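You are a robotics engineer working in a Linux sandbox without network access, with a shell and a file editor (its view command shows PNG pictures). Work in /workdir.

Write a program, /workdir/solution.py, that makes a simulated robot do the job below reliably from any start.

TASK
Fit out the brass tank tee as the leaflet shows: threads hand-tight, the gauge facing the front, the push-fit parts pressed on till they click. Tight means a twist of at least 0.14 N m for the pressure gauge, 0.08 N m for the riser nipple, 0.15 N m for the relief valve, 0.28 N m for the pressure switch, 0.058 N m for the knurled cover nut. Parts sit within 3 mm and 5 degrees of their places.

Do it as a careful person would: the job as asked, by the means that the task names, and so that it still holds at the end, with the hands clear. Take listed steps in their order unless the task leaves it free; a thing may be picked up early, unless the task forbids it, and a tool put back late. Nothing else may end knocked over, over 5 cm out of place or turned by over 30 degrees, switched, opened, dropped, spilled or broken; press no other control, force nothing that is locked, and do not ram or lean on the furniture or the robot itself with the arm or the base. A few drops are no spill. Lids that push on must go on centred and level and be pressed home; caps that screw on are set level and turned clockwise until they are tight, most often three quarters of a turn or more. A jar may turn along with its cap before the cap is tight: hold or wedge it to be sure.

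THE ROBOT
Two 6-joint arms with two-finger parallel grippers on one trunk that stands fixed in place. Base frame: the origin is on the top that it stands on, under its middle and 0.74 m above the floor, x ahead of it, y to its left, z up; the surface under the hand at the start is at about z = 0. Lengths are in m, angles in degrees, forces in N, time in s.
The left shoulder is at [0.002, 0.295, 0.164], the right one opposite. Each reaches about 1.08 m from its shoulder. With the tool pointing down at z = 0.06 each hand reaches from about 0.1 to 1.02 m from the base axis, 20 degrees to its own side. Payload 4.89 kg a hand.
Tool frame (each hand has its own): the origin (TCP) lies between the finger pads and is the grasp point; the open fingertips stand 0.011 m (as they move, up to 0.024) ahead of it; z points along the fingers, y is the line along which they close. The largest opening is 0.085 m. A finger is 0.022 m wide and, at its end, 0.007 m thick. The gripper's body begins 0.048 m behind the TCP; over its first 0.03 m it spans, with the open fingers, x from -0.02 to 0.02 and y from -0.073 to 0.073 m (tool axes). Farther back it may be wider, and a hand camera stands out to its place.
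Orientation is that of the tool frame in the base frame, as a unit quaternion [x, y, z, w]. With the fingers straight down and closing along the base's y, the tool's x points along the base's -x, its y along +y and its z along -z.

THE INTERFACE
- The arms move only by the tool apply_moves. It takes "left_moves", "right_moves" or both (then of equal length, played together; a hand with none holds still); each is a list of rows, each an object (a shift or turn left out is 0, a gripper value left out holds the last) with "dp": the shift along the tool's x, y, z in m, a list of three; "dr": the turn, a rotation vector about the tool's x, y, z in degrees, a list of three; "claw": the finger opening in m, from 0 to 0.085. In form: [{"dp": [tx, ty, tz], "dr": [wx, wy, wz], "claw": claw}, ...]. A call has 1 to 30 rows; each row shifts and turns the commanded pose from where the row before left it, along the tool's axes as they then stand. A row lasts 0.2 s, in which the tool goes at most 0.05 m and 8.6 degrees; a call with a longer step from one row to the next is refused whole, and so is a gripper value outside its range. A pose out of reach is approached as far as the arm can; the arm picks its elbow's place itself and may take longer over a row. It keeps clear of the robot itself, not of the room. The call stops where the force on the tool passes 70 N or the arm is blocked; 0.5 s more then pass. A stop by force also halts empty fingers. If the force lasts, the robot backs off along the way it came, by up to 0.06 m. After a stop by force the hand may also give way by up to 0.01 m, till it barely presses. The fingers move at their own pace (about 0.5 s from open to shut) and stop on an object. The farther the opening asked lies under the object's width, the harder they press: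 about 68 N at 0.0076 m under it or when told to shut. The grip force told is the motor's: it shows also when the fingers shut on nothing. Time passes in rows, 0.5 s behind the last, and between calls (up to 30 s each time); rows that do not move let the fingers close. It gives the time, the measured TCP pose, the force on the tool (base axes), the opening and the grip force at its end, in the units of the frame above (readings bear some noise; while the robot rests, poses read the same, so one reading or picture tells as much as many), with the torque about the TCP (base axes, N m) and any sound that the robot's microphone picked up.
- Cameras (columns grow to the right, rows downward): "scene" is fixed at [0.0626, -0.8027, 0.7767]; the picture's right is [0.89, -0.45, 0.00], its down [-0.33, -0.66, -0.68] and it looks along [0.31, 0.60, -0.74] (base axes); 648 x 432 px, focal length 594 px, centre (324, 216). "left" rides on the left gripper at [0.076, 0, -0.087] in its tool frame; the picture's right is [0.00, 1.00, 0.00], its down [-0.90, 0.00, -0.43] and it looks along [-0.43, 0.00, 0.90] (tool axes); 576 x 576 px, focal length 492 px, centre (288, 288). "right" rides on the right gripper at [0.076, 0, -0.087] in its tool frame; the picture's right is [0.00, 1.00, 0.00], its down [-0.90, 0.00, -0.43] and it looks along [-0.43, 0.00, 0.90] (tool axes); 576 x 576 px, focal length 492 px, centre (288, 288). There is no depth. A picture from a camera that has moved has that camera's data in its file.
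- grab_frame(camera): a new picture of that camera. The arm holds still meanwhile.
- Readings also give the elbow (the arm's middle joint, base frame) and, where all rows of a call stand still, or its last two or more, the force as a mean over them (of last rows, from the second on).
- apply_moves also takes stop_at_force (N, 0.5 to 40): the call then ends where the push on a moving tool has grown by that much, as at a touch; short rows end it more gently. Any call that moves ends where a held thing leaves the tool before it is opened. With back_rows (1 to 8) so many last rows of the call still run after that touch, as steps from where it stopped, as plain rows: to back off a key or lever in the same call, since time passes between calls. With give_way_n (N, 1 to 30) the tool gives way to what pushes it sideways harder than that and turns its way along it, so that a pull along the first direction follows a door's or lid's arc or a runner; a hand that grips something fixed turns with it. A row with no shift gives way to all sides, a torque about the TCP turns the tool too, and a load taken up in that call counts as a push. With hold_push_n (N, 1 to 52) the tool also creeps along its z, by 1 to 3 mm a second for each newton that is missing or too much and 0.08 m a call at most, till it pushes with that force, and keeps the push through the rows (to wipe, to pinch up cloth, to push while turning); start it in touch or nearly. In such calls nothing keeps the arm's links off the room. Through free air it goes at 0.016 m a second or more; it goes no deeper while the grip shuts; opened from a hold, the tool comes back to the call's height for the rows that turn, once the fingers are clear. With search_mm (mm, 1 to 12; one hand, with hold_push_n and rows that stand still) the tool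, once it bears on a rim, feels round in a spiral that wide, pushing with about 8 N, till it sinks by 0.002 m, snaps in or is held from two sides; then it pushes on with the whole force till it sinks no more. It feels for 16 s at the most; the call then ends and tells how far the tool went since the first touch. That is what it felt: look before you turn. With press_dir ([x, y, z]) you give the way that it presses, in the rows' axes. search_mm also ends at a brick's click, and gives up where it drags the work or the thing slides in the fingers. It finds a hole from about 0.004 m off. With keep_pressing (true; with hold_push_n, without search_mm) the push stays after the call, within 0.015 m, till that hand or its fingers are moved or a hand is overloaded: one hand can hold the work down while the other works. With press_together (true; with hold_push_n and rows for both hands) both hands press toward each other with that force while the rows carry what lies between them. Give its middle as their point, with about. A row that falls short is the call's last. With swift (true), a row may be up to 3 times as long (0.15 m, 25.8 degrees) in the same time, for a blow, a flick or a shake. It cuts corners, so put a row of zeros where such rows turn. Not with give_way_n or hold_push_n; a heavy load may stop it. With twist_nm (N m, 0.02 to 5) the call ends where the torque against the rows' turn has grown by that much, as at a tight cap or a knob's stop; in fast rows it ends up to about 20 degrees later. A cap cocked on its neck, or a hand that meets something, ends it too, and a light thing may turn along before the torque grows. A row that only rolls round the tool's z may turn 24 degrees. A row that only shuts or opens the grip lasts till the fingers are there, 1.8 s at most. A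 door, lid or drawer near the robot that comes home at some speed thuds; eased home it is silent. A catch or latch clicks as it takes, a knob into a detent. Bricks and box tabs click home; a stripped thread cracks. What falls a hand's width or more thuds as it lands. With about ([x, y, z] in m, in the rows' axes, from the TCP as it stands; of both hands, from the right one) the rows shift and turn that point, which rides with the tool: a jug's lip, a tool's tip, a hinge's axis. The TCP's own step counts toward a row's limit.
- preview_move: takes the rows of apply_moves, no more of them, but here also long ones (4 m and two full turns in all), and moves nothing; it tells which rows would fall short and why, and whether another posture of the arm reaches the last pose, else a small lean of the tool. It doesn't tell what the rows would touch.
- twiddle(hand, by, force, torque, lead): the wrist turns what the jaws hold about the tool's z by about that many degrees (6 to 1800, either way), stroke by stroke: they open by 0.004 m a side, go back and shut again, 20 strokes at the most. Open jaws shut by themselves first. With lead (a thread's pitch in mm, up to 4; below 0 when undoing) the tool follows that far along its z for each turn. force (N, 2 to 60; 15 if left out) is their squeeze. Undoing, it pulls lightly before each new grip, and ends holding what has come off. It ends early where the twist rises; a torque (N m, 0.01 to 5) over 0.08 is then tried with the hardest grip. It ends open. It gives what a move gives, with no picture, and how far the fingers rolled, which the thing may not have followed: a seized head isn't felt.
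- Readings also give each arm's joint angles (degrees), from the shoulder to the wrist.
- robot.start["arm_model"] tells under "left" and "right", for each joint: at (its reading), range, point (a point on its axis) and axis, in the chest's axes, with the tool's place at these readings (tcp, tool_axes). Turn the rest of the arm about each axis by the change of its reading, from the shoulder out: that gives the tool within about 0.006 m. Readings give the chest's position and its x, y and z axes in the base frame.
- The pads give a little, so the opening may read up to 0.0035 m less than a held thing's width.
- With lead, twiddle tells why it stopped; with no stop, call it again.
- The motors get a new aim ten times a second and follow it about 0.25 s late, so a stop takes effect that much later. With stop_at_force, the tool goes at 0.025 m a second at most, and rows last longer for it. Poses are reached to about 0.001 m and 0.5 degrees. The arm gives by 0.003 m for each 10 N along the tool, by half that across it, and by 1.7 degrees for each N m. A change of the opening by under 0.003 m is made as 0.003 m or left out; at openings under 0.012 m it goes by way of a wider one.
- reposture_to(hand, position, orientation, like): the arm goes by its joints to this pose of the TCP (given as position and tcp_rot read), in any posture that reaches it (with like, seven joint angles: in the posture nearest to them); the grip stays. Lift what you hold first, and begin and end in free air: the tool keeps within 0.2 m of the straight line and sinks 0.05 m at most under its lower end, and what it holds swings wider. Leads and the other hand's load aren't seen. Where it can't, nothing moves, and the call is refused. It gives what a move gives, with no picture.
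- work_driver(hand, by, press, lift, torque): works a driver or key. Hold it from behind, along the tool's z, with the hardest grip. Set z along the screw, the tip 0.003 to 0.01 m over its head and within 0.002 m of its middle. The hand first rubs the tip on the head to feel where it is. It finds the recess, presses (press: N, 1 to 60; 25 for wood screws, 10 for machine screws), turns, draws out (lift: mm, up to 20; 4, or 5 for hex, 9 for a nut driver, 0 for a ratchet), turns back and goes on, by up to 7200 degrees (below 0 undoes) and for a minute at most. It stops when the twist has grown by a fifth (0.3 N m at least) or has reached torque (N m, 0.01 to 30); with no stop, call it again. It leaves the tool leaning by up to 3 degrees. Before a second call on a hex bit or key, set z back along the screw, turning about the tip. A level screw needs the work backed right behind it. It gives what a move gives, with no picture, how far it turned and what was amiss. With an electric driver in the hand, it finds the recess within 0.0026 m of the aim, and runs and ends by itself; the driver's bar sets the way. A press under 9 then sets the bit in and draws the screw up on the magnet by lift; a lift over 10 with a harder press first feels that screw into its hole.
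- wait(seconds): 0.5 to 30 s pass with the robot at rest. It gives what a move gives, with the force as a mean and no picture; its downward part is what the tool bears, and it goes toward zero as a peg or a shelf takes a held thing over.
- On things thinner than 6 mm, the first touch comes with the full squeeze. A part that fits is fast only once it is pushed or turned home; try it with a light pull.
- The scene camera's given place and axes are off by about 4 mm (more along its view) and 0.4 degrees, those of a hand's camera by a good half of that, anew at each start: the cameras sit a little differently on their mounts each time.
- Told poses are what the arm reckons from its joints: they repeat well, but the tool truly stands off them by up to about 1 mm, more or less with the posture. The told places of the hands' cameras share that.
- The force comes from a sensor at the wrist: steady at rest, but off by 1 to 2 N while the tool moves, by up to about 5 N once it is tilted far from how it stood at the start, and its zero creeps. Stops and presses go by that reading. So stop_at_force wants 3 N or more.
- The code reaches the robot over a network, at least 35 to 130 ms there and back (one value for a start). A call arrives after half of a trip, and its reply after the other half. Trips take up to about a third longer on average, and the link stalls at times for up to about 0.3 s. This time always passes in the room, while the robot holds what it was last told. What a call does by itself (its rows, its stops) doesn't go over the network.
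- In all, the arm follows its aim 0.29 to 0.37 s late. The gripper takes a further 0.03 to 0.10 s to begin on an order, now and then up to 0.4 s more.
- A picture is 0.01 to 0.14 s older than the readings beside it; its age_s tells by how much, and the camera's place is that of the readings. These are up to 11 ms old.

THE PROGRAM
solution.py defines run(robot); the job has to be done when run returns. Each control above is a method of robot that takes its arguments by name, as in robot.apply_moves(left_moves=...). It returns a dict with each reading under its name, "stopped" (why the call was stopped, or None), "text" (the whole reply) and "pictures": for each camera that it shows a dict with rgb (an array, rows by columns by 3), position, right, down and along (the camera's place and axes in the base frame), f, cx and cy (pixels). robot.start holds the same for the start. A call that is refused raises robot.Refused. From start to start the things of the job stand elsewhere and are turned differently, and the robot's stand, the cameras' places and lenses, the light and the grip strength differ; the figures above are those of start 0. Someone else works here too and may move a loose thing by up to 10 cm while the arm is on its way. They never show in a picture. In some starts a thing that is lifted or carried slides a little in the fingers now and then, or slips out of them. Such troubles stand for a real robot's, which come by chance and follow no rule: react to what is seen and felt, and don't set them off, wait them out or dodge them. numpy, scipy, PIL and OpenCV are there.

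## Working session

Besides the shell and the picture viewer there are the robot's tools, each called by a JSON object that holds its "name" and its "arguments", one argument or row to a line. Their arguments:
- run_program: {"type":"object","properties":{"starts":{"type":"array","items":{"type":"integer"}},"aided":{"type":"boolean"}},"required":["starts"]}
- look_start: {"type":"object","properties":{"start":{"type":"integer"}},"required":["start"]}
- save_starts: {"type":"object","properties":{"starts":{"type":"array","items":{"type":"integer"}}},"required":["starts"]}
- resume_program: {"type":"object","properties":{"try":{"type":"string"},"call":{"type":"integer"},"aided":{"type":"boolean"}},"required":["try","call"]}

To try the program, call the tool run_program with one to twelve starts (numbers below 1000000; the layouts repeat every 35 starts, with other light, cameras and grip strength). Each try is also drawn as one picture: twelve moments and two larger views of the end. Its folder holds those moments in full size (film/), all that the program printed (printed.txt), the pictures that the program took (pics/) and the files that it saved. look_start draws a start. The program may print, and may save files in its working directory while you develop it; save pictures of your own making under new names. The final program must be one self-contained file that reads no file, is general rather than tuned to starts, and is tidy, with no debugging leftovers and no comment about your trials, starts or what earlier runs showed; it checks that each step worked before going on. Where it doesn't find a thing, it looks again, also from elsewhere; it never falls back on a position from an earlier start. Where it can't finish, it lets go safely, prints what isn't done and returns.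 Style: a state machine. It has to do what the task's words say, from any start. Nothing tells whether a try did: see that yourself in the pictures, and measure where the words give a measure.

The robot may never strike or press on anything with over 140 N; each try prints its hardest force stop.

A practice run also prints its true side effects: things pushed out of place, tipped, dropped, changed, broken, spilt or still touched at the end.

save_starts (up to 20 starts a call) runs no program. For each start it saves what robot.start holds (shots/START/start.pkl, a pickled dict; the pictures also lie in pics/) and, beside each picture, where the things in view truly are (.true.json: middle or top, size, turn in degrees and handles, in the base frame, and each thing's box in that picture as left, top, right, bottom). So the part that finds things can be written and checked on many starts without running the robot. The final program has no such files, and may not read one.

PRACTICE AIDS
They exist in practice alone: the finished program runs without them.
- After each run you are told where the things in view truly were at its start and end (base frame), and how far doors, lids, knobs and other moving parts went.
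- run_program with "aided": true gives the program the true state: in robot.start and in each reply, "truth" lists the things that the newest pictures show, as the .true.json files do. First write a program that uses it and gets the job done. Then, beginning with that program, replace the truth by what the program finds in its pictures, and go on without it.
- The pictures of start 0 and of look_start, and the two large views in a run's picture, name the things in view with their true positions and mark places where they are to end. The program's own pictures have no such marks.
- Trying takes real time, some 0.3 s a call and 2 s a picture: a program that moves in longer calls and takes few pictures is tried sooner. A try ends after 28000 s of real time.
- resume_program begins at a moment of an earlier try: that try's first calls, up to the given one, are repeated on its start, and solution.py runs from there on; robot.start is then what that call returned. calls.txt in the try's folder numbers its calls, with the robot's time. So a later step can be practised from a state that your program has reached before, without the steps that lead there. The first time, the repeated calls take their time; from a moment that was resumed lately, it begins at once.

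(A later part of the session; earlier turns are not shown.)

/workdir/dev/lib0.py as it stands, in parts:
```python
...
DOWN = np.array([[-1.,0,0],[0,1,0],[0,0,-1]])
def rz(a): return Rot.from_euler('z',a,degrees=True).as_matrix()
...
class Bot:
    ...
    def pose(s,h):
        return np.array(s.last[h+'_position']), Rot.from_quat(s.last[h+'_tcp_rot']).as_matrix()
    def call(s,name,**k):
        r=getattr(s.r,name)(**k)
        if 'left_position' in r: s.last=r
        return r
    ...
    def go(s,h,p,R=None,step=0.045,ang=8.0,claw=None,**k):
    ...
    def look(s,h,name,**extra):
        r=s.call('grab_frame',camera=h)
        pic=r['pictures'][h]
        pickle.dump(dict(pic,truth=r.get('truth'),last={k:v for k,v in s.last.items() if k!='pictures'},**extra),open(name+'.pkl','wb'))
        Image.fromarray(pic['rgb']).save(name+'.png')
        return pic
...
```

View /workdir/viz/m.png

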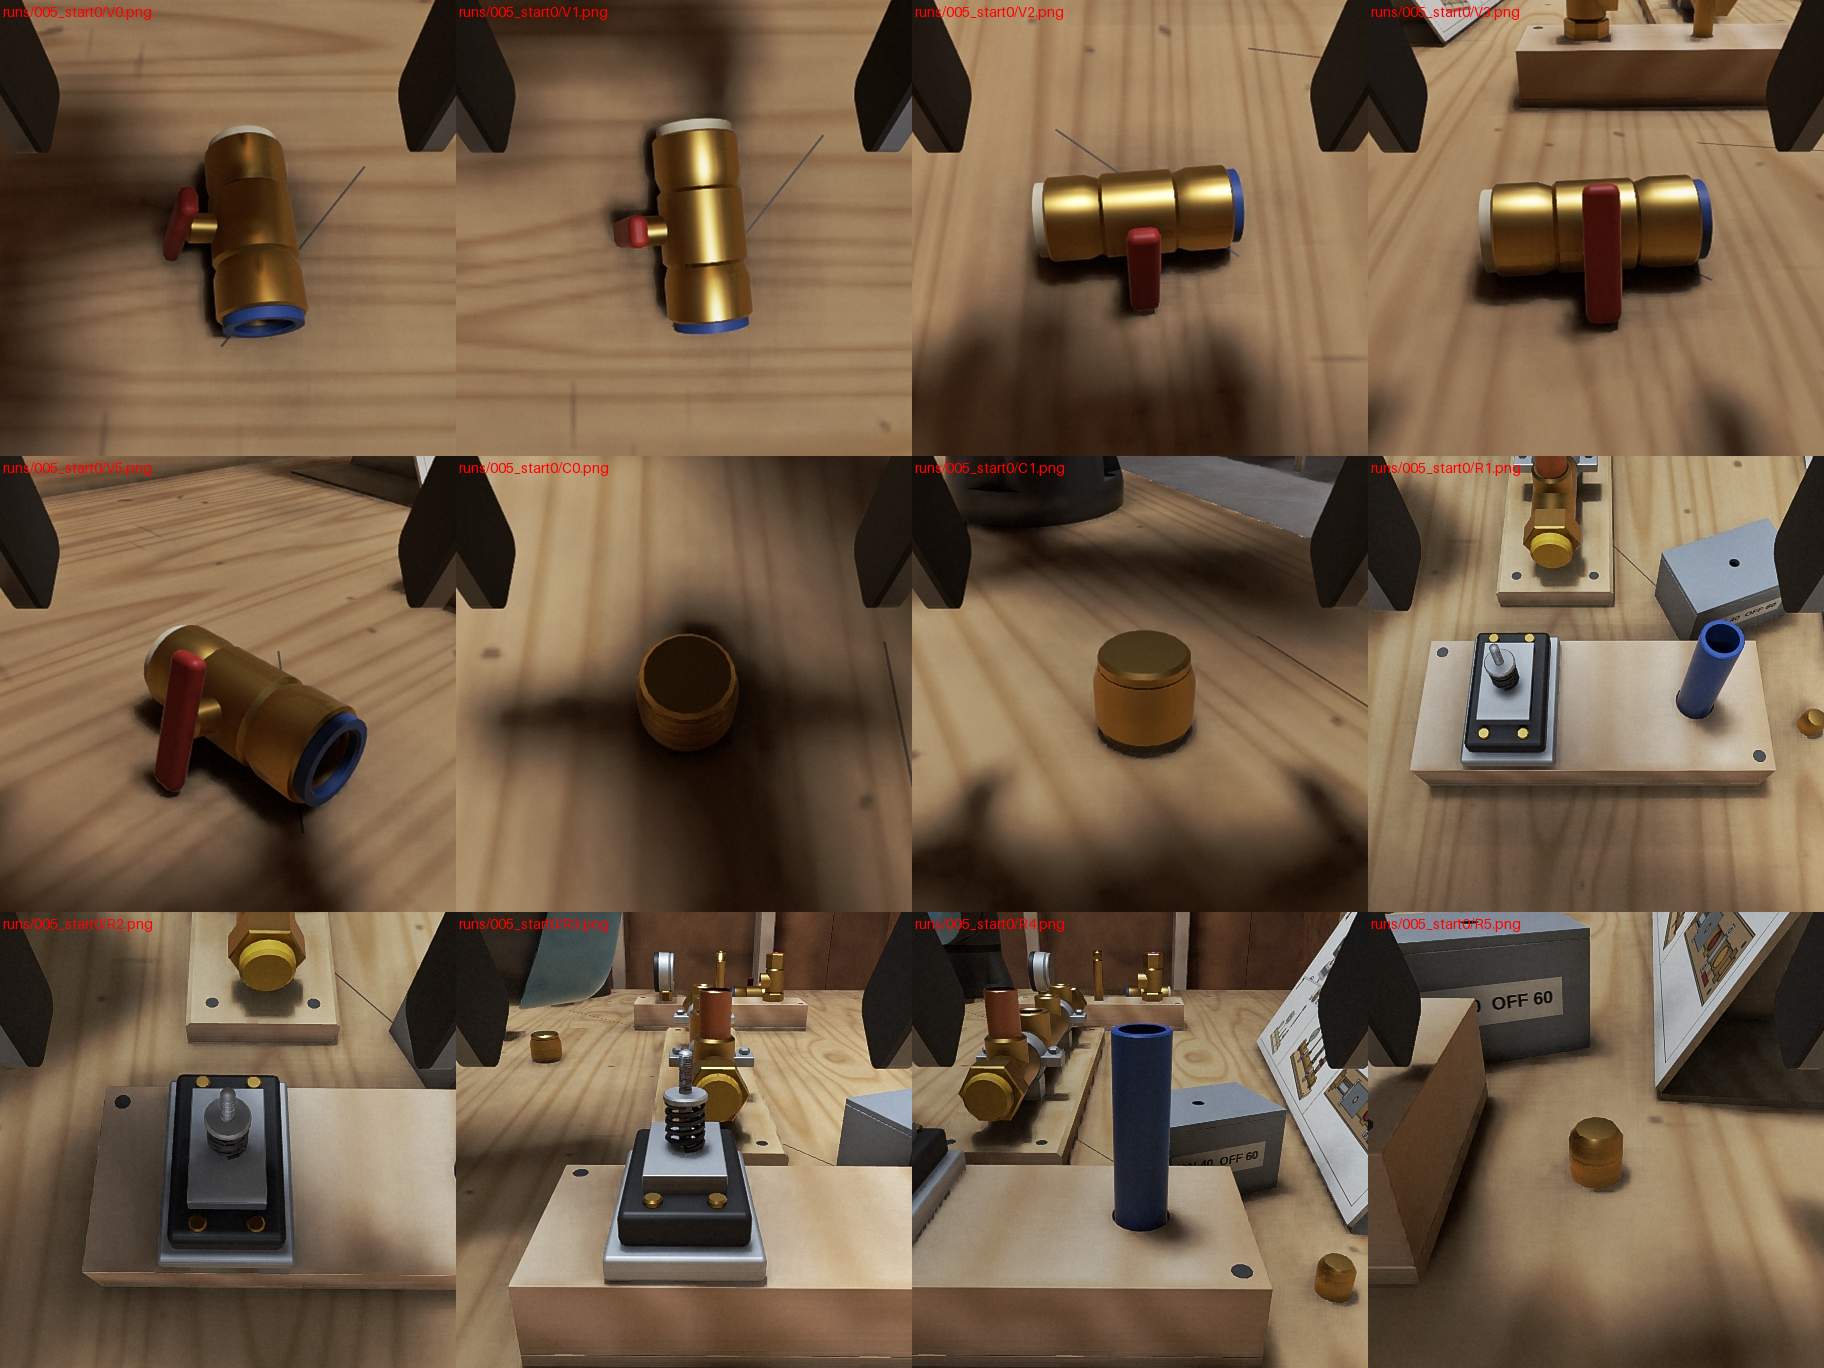

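```bash
cd /workdir; cat > dev/ba.py <<'E'
import pickle,glob,cv2,numpy as np,sys
from scipy.spatial.transform import Rotation as Rot
from scipy.optimize import least_squares
np.set_printoptions(precision=4,suppress=True,linewidth=160)
def load(f):
    p=pickle.load(open(f,'rb'))
    A=np.array([p['right'],p['down'],p['along']]).T
    u,_,v=np.linalg.svd(A); p['R']=u@v; p['c']=np.array(p['position']); p['name']=f
    return p
def calib(files):
    P=[load(f) for f in files]
    sift=cv2.SIFT_create(contrastThreshold=0.01)
    mask=np.full((576,576),255,np.uint8); mask[355:,:125]=0; mask[355:,450:]=0
    for p in P:
        k,d=sift.detectAndCompute(cv2.cvtColor(p['rgb'],cv2.COLOR_RGB2GRAY),mask); p['k']=np.array([q.pt for q in k]); p['d']=d
    M=[]
    bf=cv2.BFMatcher()
    for i in range(len(P)):
        for j in range(i):
            m=[a for a,b in bf.knnMatch(P[i]['d'],P[j]['d'],k=2) if a.distance<0.7*b.distance]
            for a in m: M.append((i,j,*P[i]['k'][a.queryIdx],*P[j]['k'][a.trainIdx]))
    M=np.array(M); I=M[:,0].astype(int); J=M[:,1].astype(int)
    Rs=np.array([p['R'] for p in P]); Cs=np.array([p['c'] for p in P])
    def res(x,full=False):
        dR=Rot.from_rotvec(x[:3],degrees=True).as_matrix(); R=Rs@dR; C=Cs+Rs@(x[3:6]/1000)
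        def ray(uv,I):
            xy=(uv-287.75)/(492+x[6]); xy=xy*(1+x[7]*(xy**2).sum(1,keepdims=True))
            v=np.c_[xy,np.ones(len(uv))]; v=np.einsum('nij,nj->ni',R[I],v); return v/np.linalg.norm(v,axis=1,keepdims=True)
        a=ray(M[:,2:4],I); b=ray(M[:,4:6],J); t=C[J]-C[I]; n=np.cross(a,b); nn=np.linalg.norm(n,axis=1)
        e=(t*n).sum(1)/nn
        s=(np.cross(t,b)*n).sum(1)/nn**2; u=(np.cross(t,a)*n).sum(1)/nn**2
        if full: return e,s,u,C[I]+a*s[:,None],nn
        return e/np.hypot(s,u)*492
    x=np.zeros(8); e,s,u,X,nn=res(x,True)
    ok=(abs(e)<0.008)&(s>0.1)&(u>0.1)&(s<0.6)&(u<0.6)&(nn>0.1)
    M=M[ok];I=I[ok];J=J[ok]
    for free in (6,8):
        x=np.zeros(free)
        for sc in (3,1,0.5):
            x=least_squares(lambda x:res(np.r_[x,np.zeros(8-free)]),x,loss='cauchy',f_scale=sc).x
        r=res(np.r_[x,np.zeros(8-free)]); print(len(M),x,np.median(abs(r)),np.median(abs(res(np.zeros(8)))))
        e,s,u,X,nn=res(np.r_[x,np.zeros(8-free)],True); z=X[:,2]; print('table z',np.median(z[abs(z)<0.004]))
        if free==6: out=x
    return out
if __name__=='__main__':
    d='runs/005_start0/'
    xl=calib(sorted(glob.glob(d+'[LVCT]*.pkl')))
    xr=calib(sorted(glob.glob(d+'[RU]*.pkl')))
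    pickle.dump({'left':xl,'right':xr},open('dev/cal0.pkl','wb'))
E
time python3 dev/ba.py
```

```text
1488 [0.0853 0.0885 0.1661 0.0953 0.1709 0.3122] 0.5237919593427505 0.8284090579464966
table z -0.0001498779133249778
1488 [0.0849 0.0895 0.1675 0.0994 0.1716 0.5024 0.2527 0.005 ] 0.5293347417542336 0.8284090579464966
table z -0.00018655991594135335
556 [-0.0172  0.1415 -0.2481 -0.3222  1.3325  5.7675] 0.45566631552827885 0.9702151520846378
table z -0.0003216888075335822
556 [-0.3118  0.1141 -0.2478 -0.087  -1.4719  1.8434  9.3167 -0.001 ] 0.4534198121951789 0.9702151520846378
table z -0.002142969825774721
real	0m5.549s
user	0m8.723s
sys	0m0.458s
```

```bash
cd /workdir; cat > dev/meas.py <<'E'
import pickle,cv2,numpy as np
from scipy.spatial.transform import Rotation as Rot
from ba import load
CAL=pickle.load(open('/workdir/dev/cal0.pkl','rb'))
def L(n,d='runs/005_start0/',x=None):
    p=load('/workdir/'+d+n+'.pkl')
    if x is None: x=CAL['left'] if n[0] in 'LVCT' else np.array([-0.15,0.13,-0.25,-0.2,0,0])
    p['c']=p['c']+p['R']@(x[3:6]/1000); p['R']=p['R']@Rot.from_rotvec(x[:3],degrees=True).as_matrix(); return p
def proj(p,X):
    q=(X-p['c'])@p['R']; return q[...,:2]/q[...,2:]*p['f']+np.array([p['cx'],p['cy']])-0.5
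def ortho(p,o,u,v,w,h,s=6,grid=10,gam=0.7):
    """plane through o; u right, v up; w,h half extents in mm"""
    o=np.array(o,float);u=np.array(u,float);v=np.array(v,float)
    a,b=np.meshgrid((np.arange(2*w*s)-w*s)/s,-(np.arange(2*h*s)-h*s)/s)
    uv=proj(p,o+a[...,None]*u/1000+b[...,None]*v/1000).astype(np.float32)
    im=cv2.remap(p['rgb'],uv[...,0],uv[...,1],cv2.INTER_CUBIC); im=(255*(im/255.)**gam).astype(np.uint8)
    ov=im.copy()
    for k in range(-(w//grid)*grid,w+1,grid):
        cv2.line(ov,((k+w)*s,0),((k+w)*s,2*h*s),(0,255,255),1); cv2.putText(im,str(k),((k+w)*s+2,12),0,0.4,(255,255,255))
    for k in range(-(h//grid)*grid,h+1,grid):
        cv2.line(ov,(0,(h-k)*s),(2*w*s,(h-k)*s),(0,255,255),1); cv2.putText(im,str(k),(2,(h-k)*s-2),0,0.4,(255,255,255))
    return cv2.addWeighted(im,0.7,ov,0.3,0)
def save(ims,cols,out='/workdir/viz/m.png'):
    h=max(i.shape[0] for i in ims);w=max(i.shape[1] for i in ims)
    W=np.zeros((h*((len(ims)+cols-1)//cols),w*cols,3),np.uint8)
    for k,i in enumerate(ims): W[h*(k//cols):h*(k//cols)+i.shape[0],w*(k%cols):w*(k%cols)+i.shape[1]]=i
    cv2.imwrite(out,W[...,::-1])
E
cd dev; python3 - <<'E'
from meas import *
ims=[]
for n,y in [('T0a',-0.12),('T0b',-0.12),('T0c',-0.12),('T1b',-0.26),('T1a',-0.26),('T2b',-0.26)]:
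    ims.append(ortho(L(n),[0.28,y,0.075],[0,-1,0],[1,0,0],90,45,5))
save(ims,2)
E
```

```text
(no output)
```

View /workdir/viz/m.png

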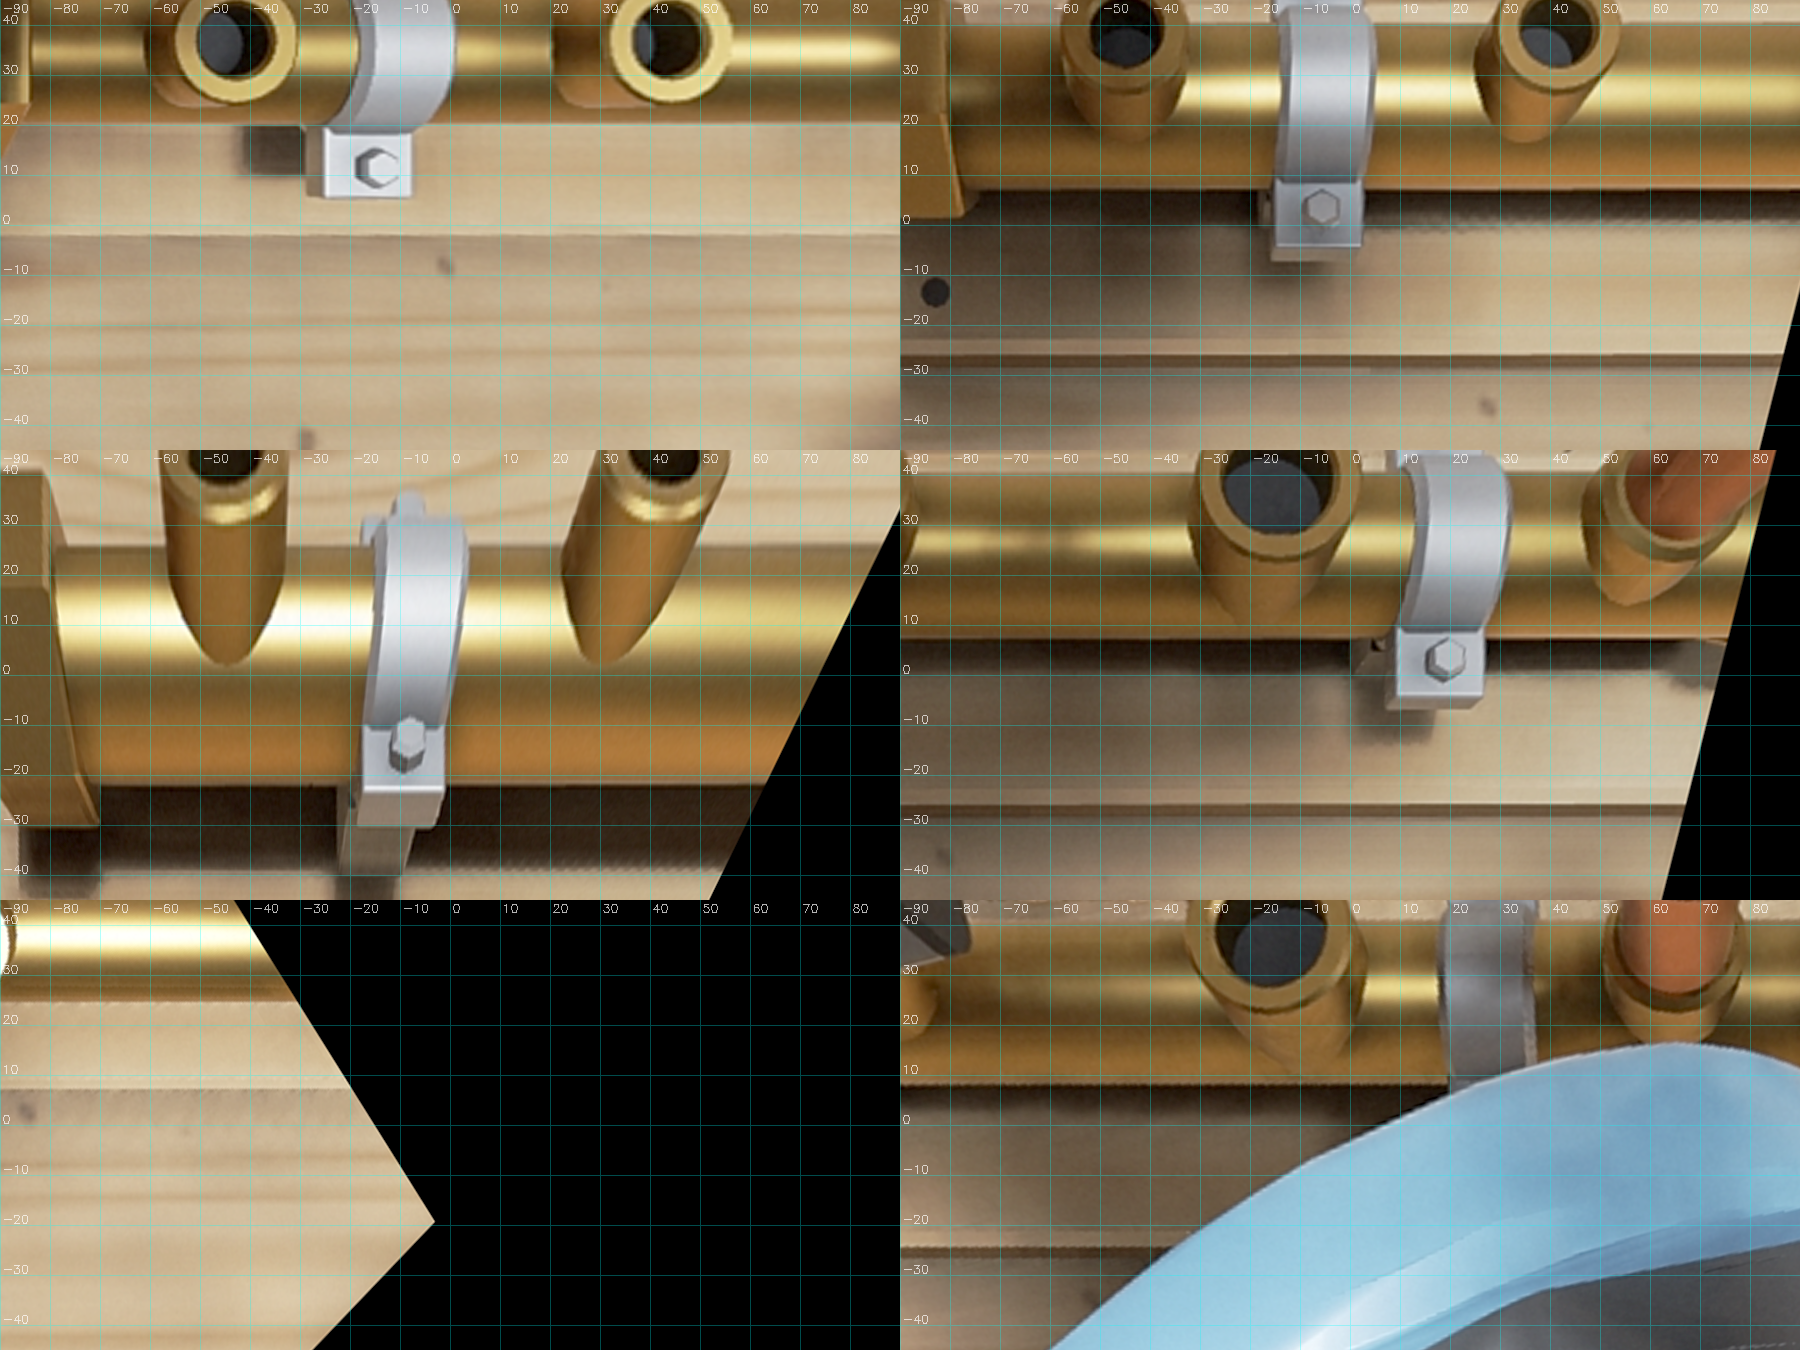

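```bash
cd /workdir/dev; cat > circ.py <<'E'
from meas import *
from scipy.optimize import least_squares
from scipy.ndimage import map_coordinates, gaussian_filter
def fitc(views,c,r,pol=0,ws=(6,3,2,1.5),axis=2,fixz=False,minv=2):
    x=np.r_[np.array(c)*1000,r]; th=np.linspace(0,2*np.pi,48,endpoint=False)
    E=np.c_[np.cos(th),np.sin(th),0*th]
    if axis==0: E=E[:,[2,0,1]]
    for w in ws:
        obs=[]
        for p in views:
            if 'g' not in p: p['g']=gaussian_filter(np.log(p['rgb']+12.),(0.6,0.6,0))
            uv=proj(p,(x[:3]+x[3]*E)/1000)
            if uv.min()<8 or uv.max()>568: continue
            if uv[:,1].max()>355 and (uv[:,0].min()<120 or uv[:,0].max()>455): continue
            t=np.roll(uv,-1,0)-np.roll(uv,1,0); n=np.c_[t[:,1],-t[:,0]]; n/=np.linalg.norm(n,axis=1,keepdims=True)
            n*=np.sign(((uv-uv.mean(0))*n).sum(1))[:,None]
            s=np.arange(-w-0.5,w+0.51,0.25); q=uv[:,None]+s[None,:,None]*n[:,None]
            pr=np.stack([map_coordinates(p['g'][...,k],[q[...,1],q[...,0]],order=1) for k in range(3)],-1)
            g=pr[:,4:]-pr[:,:-4]; g=np.linalg.norm(g,axis=2) if pol==0 else pol*g[...,0]
            k=g.argmax(1); ok=(g.max(1)>0.08)&(k>0)&(k<g.shape[1]-1)
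            obs.append((p,ok,(uv+s[2:-2][k][:,None]*n)[ok],n[ok]))
        f=lambda x:np.concatenate([((proj(p,(x[:3]+x[3]*E[ok])/1000)-m)*n).sum(1) for p,ok,m,n in obs]+[[(x[2]-c[2]*1000)*(100 if fixz else 0.01)]])
        R=least_squares(f,x,loss='cauchy',f_scale=0.4); x=R.x
    return x,len(obs),np.median(abs(R.fun))
if __name__=='__main__':
    T=[L(n) for n in 'T0a T0b T0c T0d T1a T1b T1c T1d T2a T2b T2d L1'.split()]
    U=[L(f'U{j}{k}') for j in range(3) for k in 'abd']
    for V in (T,U):
        for c,r in [((.316,-.074,.081),7.2),((.316,-.159,.081),7.2),((.316,-.243,.082),11),((.316,-.325,.112),10)]:
            print(fitc(V,c,r,1,ws=(10,6,3,2,1.5)))
    ims=[]
    for n,y in [('T0c',-0.12),('T1c',-0.26)]:
        ims.append(ortho(L(n),[0.316,y,0.06],[0,-1,0],[0,0,1],110,60,5))
    for n,y in [('T0b',-0.08),('U0b',-0.32)]:
        ims.append(ortho(L(n),[0.316,y,0.015],[0,-1,0],[1,0,0],110,60,5))
    save(ims,2)
E
python3 circ.py
```

```text
(array([316.7271, -75.062 ,  78.4828,   6.8488]), 8, np.float64(0.2586747831725579))
(array([ 316.8677, -160.0059,   78.4135,    6.8984]), 10, np.float64(0.2612857251221199))
(array([ 316.9974, -245.0984,   78.2762,   10.7141]), 7, np.float64(0.2568256150104677))
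(array([ 317.2149, -324.9439,  107.5514,    9.9699]), 2, np.float64(0.25712789869138314))
(array([317.0318, -73.6708,  79.0158,   7.2386]), 5, np.float64(0.4937982167636674))
(array([ 316.9191, -161.2617,   78.843 ,    7.0625]), 7, np.float64(0.5105010150690499))
(array([ 316.9927, -244.9054,   78.5854,   11.1156]), 7, np.float64(0.4771036112419325))
(array([ 317.1649, -325.8758,  107.032 ,   10.1457]), 4, np.float64(0.3288971408408295))
```

View /workdir/viz/m.png

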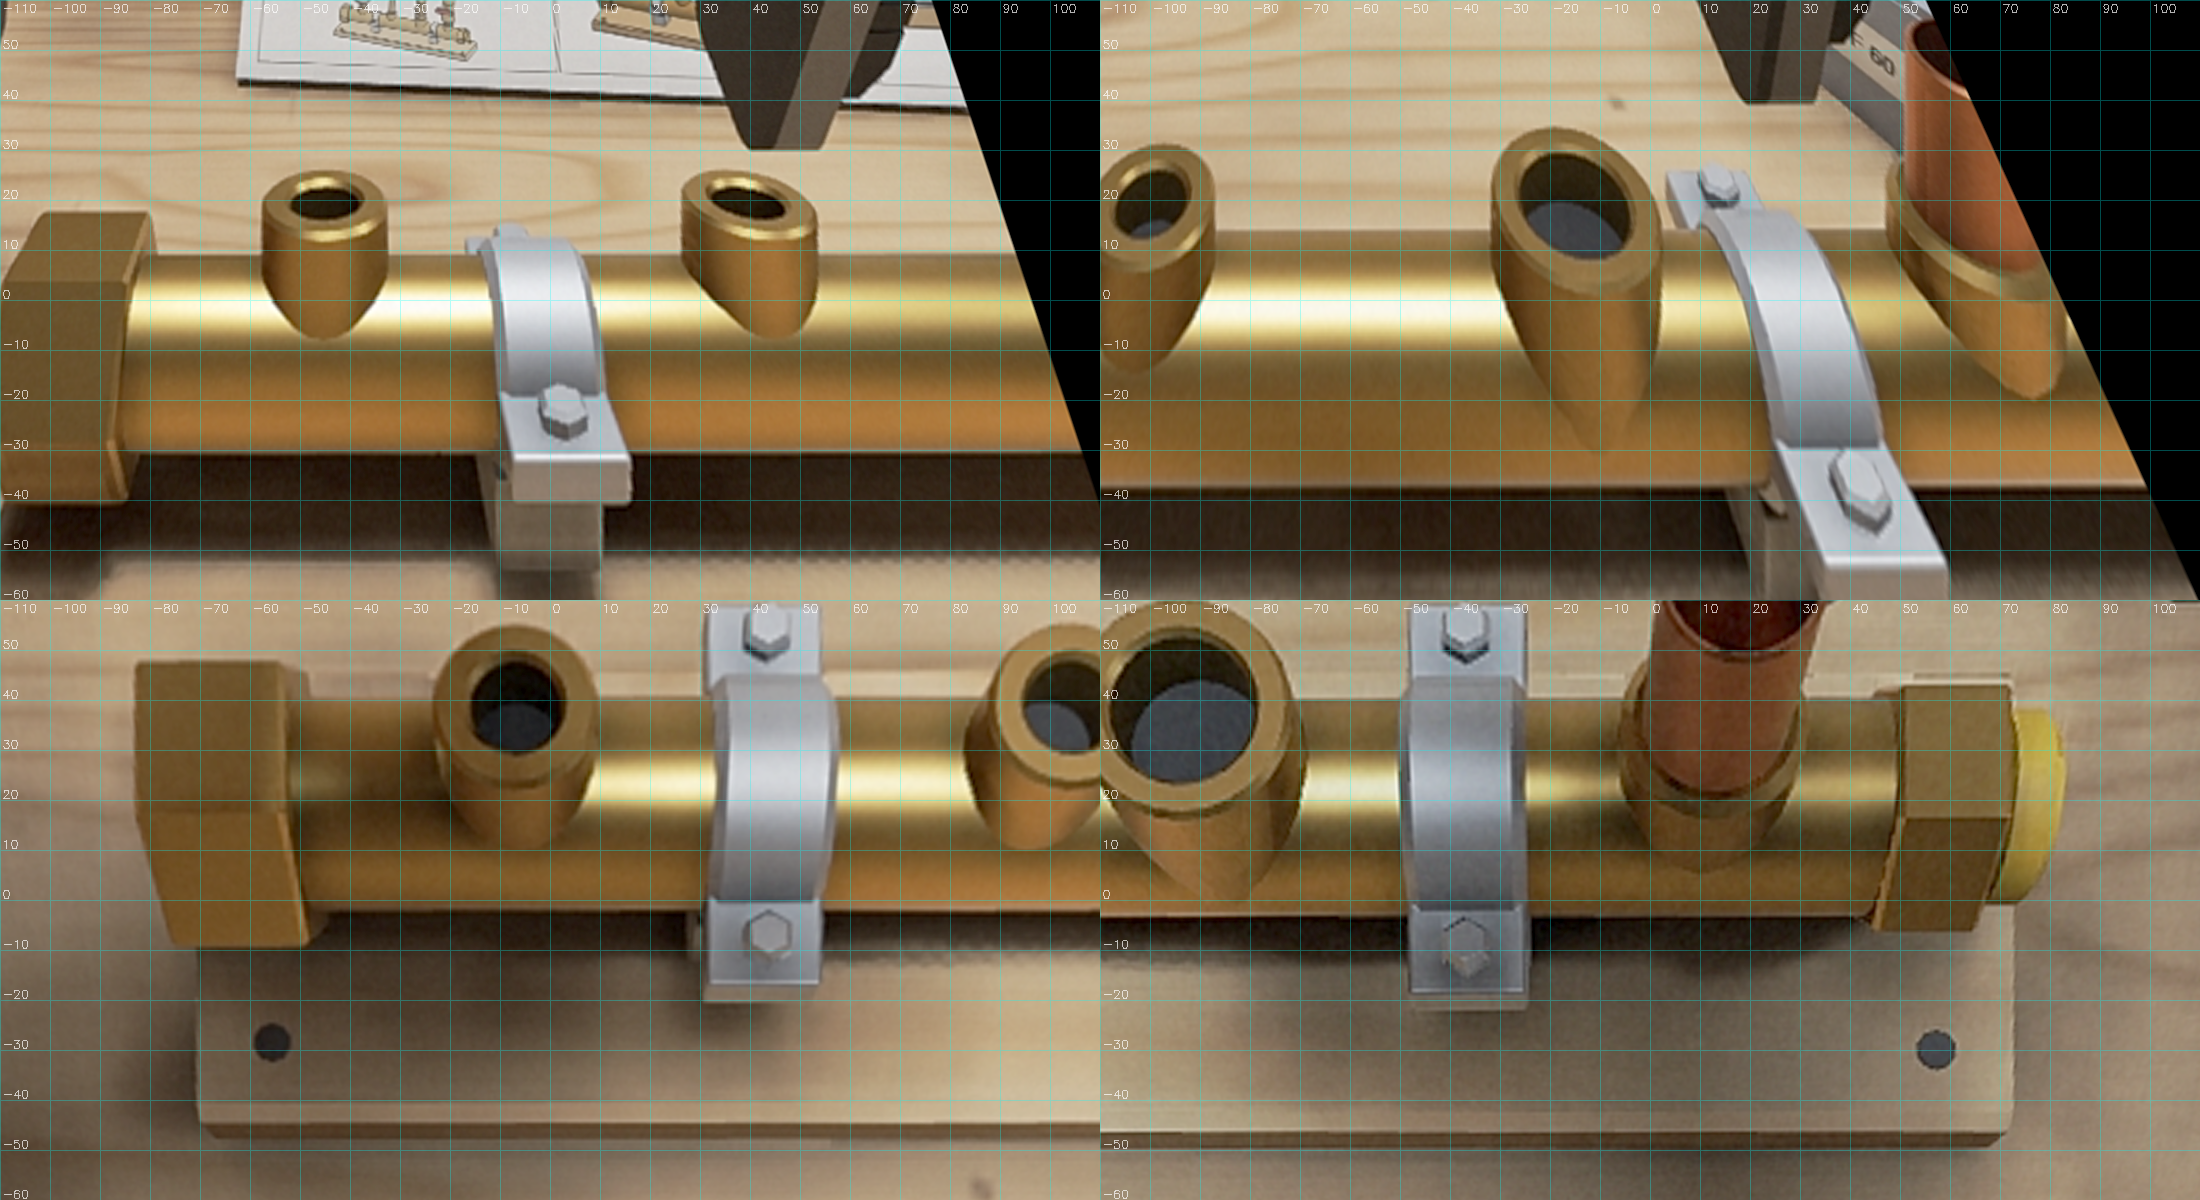

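```bash
cd /workdir/dev; python3 - <<'E'
from circ import *
ims=[]
ims.append(ortho(L('L2'),[0.267,0.09,0.07],[-1,0,0],[0,0,1],30,50,6))
ims.append(ortho(L('L4'),[0.423,0.09,0.07],[-1,0,0],[0,0,1],30,50,6))
ims.append(ortho(L('L3'),[0.346,0.09,0.07],[-1,0,0],[0,0,1],30,50,6))
ims.append(ortho(L('R3'),[0.296,-0.49,0.07],[1,0,0],[0,0,1],30,50,6))
ims.append(ortho(L('R2'),[0.296,-0.49,0.05],[1,0,0],[0,1,0],30,50,6))
a=np.radians(5)
ims.append(ortho(L('V1'),[0.42,0.292,0.016],[np.sin(a),-np.cos(a),0],[np.cos(a),np.sin(a),0],40,50,6)[:,:360])
ims.append(ortho(L('V3'),[0.42,0.292,0.016],[0,0,-1],[np.cos(a),np.sin(a),0],30,50,6))
ims.append(ortho(L('C1'),[0.136,-0.108,0.016],[-0.866,0.5,0],[0,0,1],30,50,6))
ims.append(ortho(L('R5'),[0.497,-0.492,0.008],[1,0,0],[0,0,1],15,25,12,5))
ims.append(ortho(L('R4'),[0.411,-0.49,0.07],[1,0,0],[0,0,1],30,50,6))
save(ims,5)
Ls=[L(f'L{i}') for i in range(9)]
print('nipple',fitc(Ls,(.346,.09,.108),4,1))
print('relief',fitc(Ls,(.428,.09,.104),10,0))
print('gauge',fitc(Ls,(.278,.09,.078),23,0,axis=0))
print('gauge',fitc(Ls,(.255,.09,.078),27,0,axis=0))
E
```

```text
nipple (array([346.6338,  89.8351, 107.6378,   3.847 ]), 7, np.float64(0.4444058628730696))
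relief (array([426.4127,  89.9109, 104.4271,  11.5396]), 7, np.float64(0.49740370814050483))
gauge (array([278.2713,  90.1455,  76.6974,  24.8415]), 7, np.float64(0.2792589190862705))
gauge (array([257.3681,  90.191 ,  78.5562,  27.0697]), 7, np.float64(0.42278261153418817))
```

View /workdir/viz/m.png

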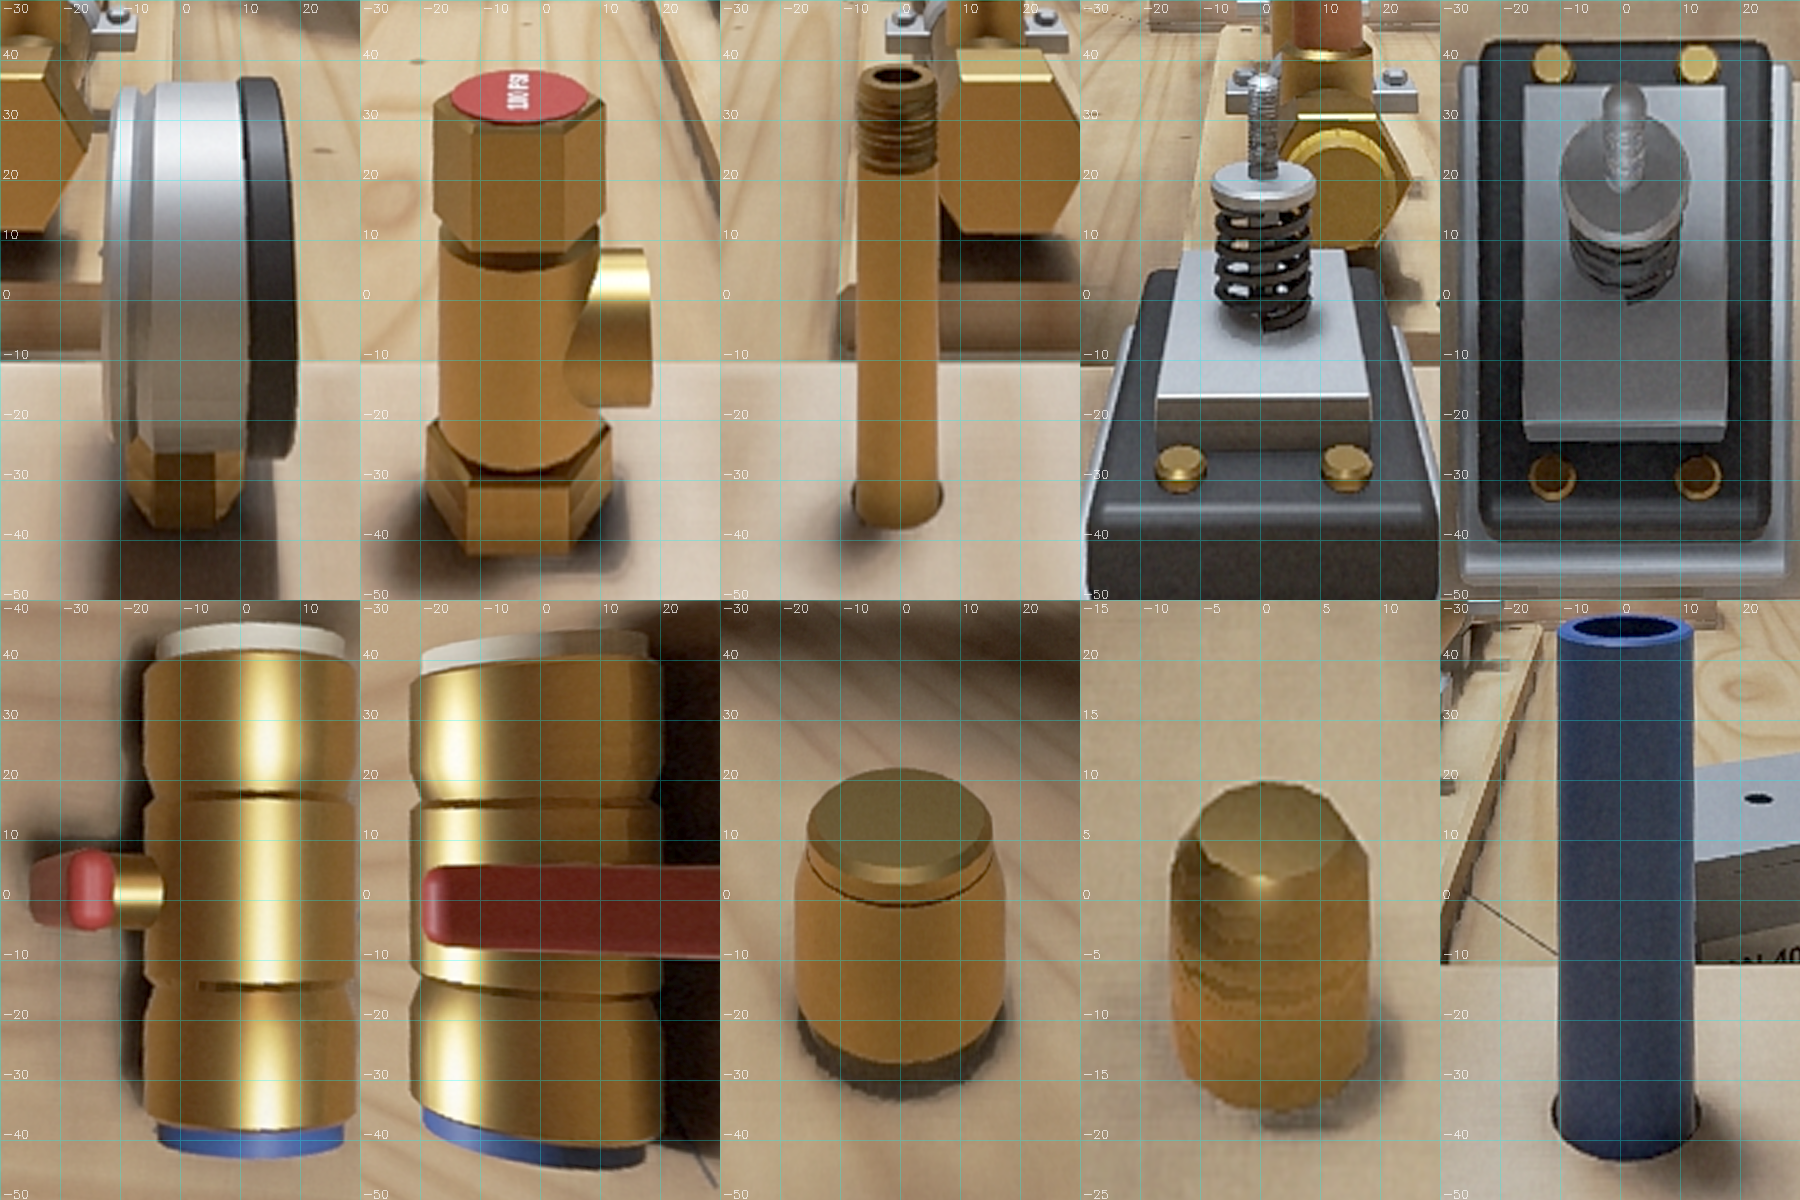

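```bash
cd /workdir; cat >> dev/lib0.py <<'E'
    def yaw(s,h):
        p,R=s.pose(h); return np.degrees(np.arctan2(-R[1,0],-R[0,0]))
    def info(s,h,tag='',name=None):
        r=s.last; t=''
        if name and r.get('truth'):
            for x in r['truth']:
                if name in x['name']: t=f"{x['centre']} y{x['yaw']} t{x['tilt']} {x['foot_top_z']}"
        extra=[l for l in r['text'].split('\n') if not l.startswith(('t:','left','right','chest','truth'))]
        print(f"{tag} t={r['t']} p={r[h+'_position']} yaw={s.yaw(h):.1f} F={r[h+'_ft_force']} M={r[h+'_moment']} w={r[h+'_grip_width']} g={r[h+'_grasp_force']} | {t} | {r['stopped']} {extra}")
    def rel(s,h,rows,**k):
        return s.call('apply_moves',**{h+'_moves':rows},**k)
    def claw(s,h,w):
        return s.rel(h,[{'claw':w}])
    def turn(s,h,deg,step=24,**k):
        n=int(np.ceil(abs(deg)/step))
        return s.rel(h,[{'dr':[0,0,deg/n]}]*n,**k)
E
cat > dev/e3.py <<'E'
def run(robot):
    b=Bot(robot); h='left'
    b.go('right',[0.45,-0.45,0.35],DOWN)
    R=rz(90)@DOWN
    b.go(h,[0.2668,0.09,0.2],R,claw=0.05)
    b.go(h,[0.2668,0.09,0.09],R); b.info(h,'down','gauge')
    b.claw(h,0.0); b.info(h,'shut','gauge')
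    b.look(h,'g0')
    b.go(h,[0.2668,0.09,0.17],R); b.info(h,'up','gauge')
    b.go(h,[0.3168,-0.075,0.17],R); b.look(h,'g1'); b.info(h,'over','gauge')
    b.go(h,[0.3168,-0.075,0.145],R)
    b.go(h,[0.3168,-0.075,0.12],R,step=0.002,stop_at_force=4); b.look(h,'g2'); b.info(h,'touch','gauge')
    b.rel(h,[{}]*5,hold_push_n=5); b.info(h,'push','gauge')
    for k in range(8):
        for i in range(4):
            r=b.turn(h,45,15,hold_push_n=5,twist_nm=0.2); b.info(h,f'turn{k}.{i}','gauge')
            if r['stopped']: break
        b.look(h,f'g3_{k}')
        if r['stopped']: break
        b.claw(h,0.07); b.info(h,'open','gauge')
        b.turn(h,-180); b.info(h,'back','gauge'); b.claw(h,0.0); b.info(h,'shut','gauge')
E
cat dev/lib0.py dev/e3.py > solution.py
```

```text
(no output)
```

{"name": "run_program", "arguments": {
  "starts": [0],
  "aided": true
}}

```text
start 0: the program ran to its end; ended at 82 s after 62 calls; force stops 0; side effects: tt gauge is still touched; picture: runs/006_start0/film.png
truly, at the start (base frame, m): switch cover middle [0.445, -0.39, 0.026], turned 22.0 degrees; pressure gauge middle [0.266, 0.09, 0.067], turned -90.0 degrees; relief valve middle [0.423, 0.09, 0.067], turned -90.0 degrees; riser nipple middle [0.346, 0.09, 0.057], turned -90.0 degrees; pressure switch middle [0.296, -0.49, 0.064], turned -90.0 degrees; knurled cover nut middle [0.497, -0.492, 0.008], turned -83.0 degrees; push-fit ball valve middle [0.42, 0.299, 0.019], turned 95.0 degrees; blue pipe stub middle [0.411, -0.49, 0.061], turned -90.0 degrees; leaflet middle [0.635, -0.249, 0.133], turned -95.0 degrees
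truly, at the end (base frame, m): switch cover middle [0.445, -0.39, 0.026], turned 22.0 degrees; pressure gauge middle [0.317, -0.075, 0.11], turned -97.0 degrees; relief valve middle [0.423, 0.09, 0.067], turned -90.0 degrees; riser nipple middle [0.346, 0.09, 0.057], turned -90.0 degrees; pressure switch middle [0.296, -0.49, 0.064], turned -90.0 degrees; knurled cover nut middle [0.497, -0.492, 0.008], turned -83.0 degrees; blue pipe stub middle [0.411, -0.49, 0.061], turned -90.0 degrees; leaflet middle [0.635, -0.249, 0.133], turned -95.0 degrees
aw=0.0 F=[-9.5, 1.8, 6.2] M=[0.09, -0.08, 0.06] w=0.0228 g=67.8 | [0.316, -0.075, 0.111] y180.0 t0 [0.073, 0.149] | None []
turn4.2 t=62.9 p=[0.315, -0.0742, 0.1273] yaw=-44.7 F=[-8.5, 2.2, 6.3] M=[0.06, -0.03, 0.04] w=0.0228 g=68.0 | [0.316, -0.075, 0.111] y135.0 t0 [0.073, 0.149] | None []
turn4.3 t=64.2 p=[0.3155, -0.074, 0.1273] yaw=-89.6 F=[-6.8, 4.7, 4.6] M=[-0.03, -0.05, 0.05] w=0.0228 g=68.1 | [0.316, -0.075, 0.11] y90.0 t0 [0.072, 0.148] | None []
open t=66.2 p=[0.3155, -0.074, 0.1273] yaw=-89.7 F=[-0.5, -0.1, 0.5] M=[0.02, -0.06, 0.02] w=0.0699 g=0.1 | [0.316, -0.075, 0.11] y90.0 t0 [0.072, 0.148] | None []
back t=68.5 p=[0.3176, -0.075, 0.1257] yaw=90.2 F=[-0.6, -0.4, -0.1] M=[0.05, -0.08, 0.04] w=0.0699 g=0.1 | [0.316, -0.075, 0.11] y90.0 t0 [0.072, 0.148] | None []
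shut t=69.8 p=[0.3157, -0.0752, 0.1259] yaw=90.0 F=[-5.1, 0.4, 1.5] M=[0.06, 0.08, 0.04] w=0.0228 g=67.3 | [0.316, -0.075, 0.11] y90.0 t0 [0.072, 0.148] | None []
turn5.0 t=71.1 p=[0.3154, -0.0747, 0.1257] yaw=45.2 F=[-7.6, 1.5, 6.4] M=[0.22, 0.2, 0.06] w=0.0228 g=67.6 | [0.316, -0.075, 0.11] y45.0 t0 [0.072, 0.148] | None []
turn5.1 t=72.5 p=[0.3156, -0.0742, 0.1257] yaw=0.3 F=[-6.1, 4.9, 3.4] M=[-0.01, -0.05, 0.07] w=0.0228 g=67.6 | [0.316, -0.074, 0.11] y0.0 t0 [0.072, 0.148] | None []
turn5.2 t=73.8 p=[0.3161, -0.0739, 0.1256] yaw=-44.8 F=[-6.3, 4.2, 3.9] M=[0.0, -0.08, 0.04] w=0.0228 g=67.5 | [0.316, -0.075, 0.11] y-45.0 t0 [0.072, 0.148] | None []
turn5.3 t=75.1 p=[0.3166, -0.074, 0.1255] yaw=-89.7 F=[-2.4, 5.1, 3.6] M=[-0.03, -0.08, 0.15] w=0.0228 g=66.8 | [0.317, -0.075, 0.11] y-90.0 t0 [0.072, 0.148] | None []
open t=77.0 p=[0.3166, -0.074, 0.1254] yaw=-89.8 F=[-0.4, -0.5, -0.1] M=[0.08, -0.06, 0.0] w=0.0704 g=0.2 | [0.317, -0.075, 0.11] y-90.0 t0 [0.072, 0.148] | None []
back t=79.4 p=[0.3172, -0.0752, 0.1245] yaw=90.1 F=[-0.1, 0.1, -0.2] M=[-0.01, 0.02, 0.02] w=0.0704 g=0.1 | [0.317, -0.075, 0.11] y-90.0 t0 [0.072, 0.148] | None []
shut t=80.7 p=[0.3164, -0.0751, 0.1243] yaw=90.1 F=[-2.8, -0.1, 0.3] M=[0.0, 0.04, 0.01] w=0.0228 g=67.7 | [0.317, -0.075, 0.11] y-90.0 t0 [0.072, 0.148] | None []
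turn6.0 t=81.7 p=[0.3163, -0.0751, 0.1243] yaw=81.9 F=[-1.1, 0.4, 0.3] M=[-0.06, -0.05, -0.21] w=0.0232 g=67.9 | [0.317, -0.075, 0.11] y-98.0 t0 [0.072, 0.148] | stopped in row 3 (left hand): the torque grew by the amount asked; the commanded pose is now the measured one ['stopped in row 3 (left hand): the torque grew by the amount asked; the commanded pose is now the measured one']
```

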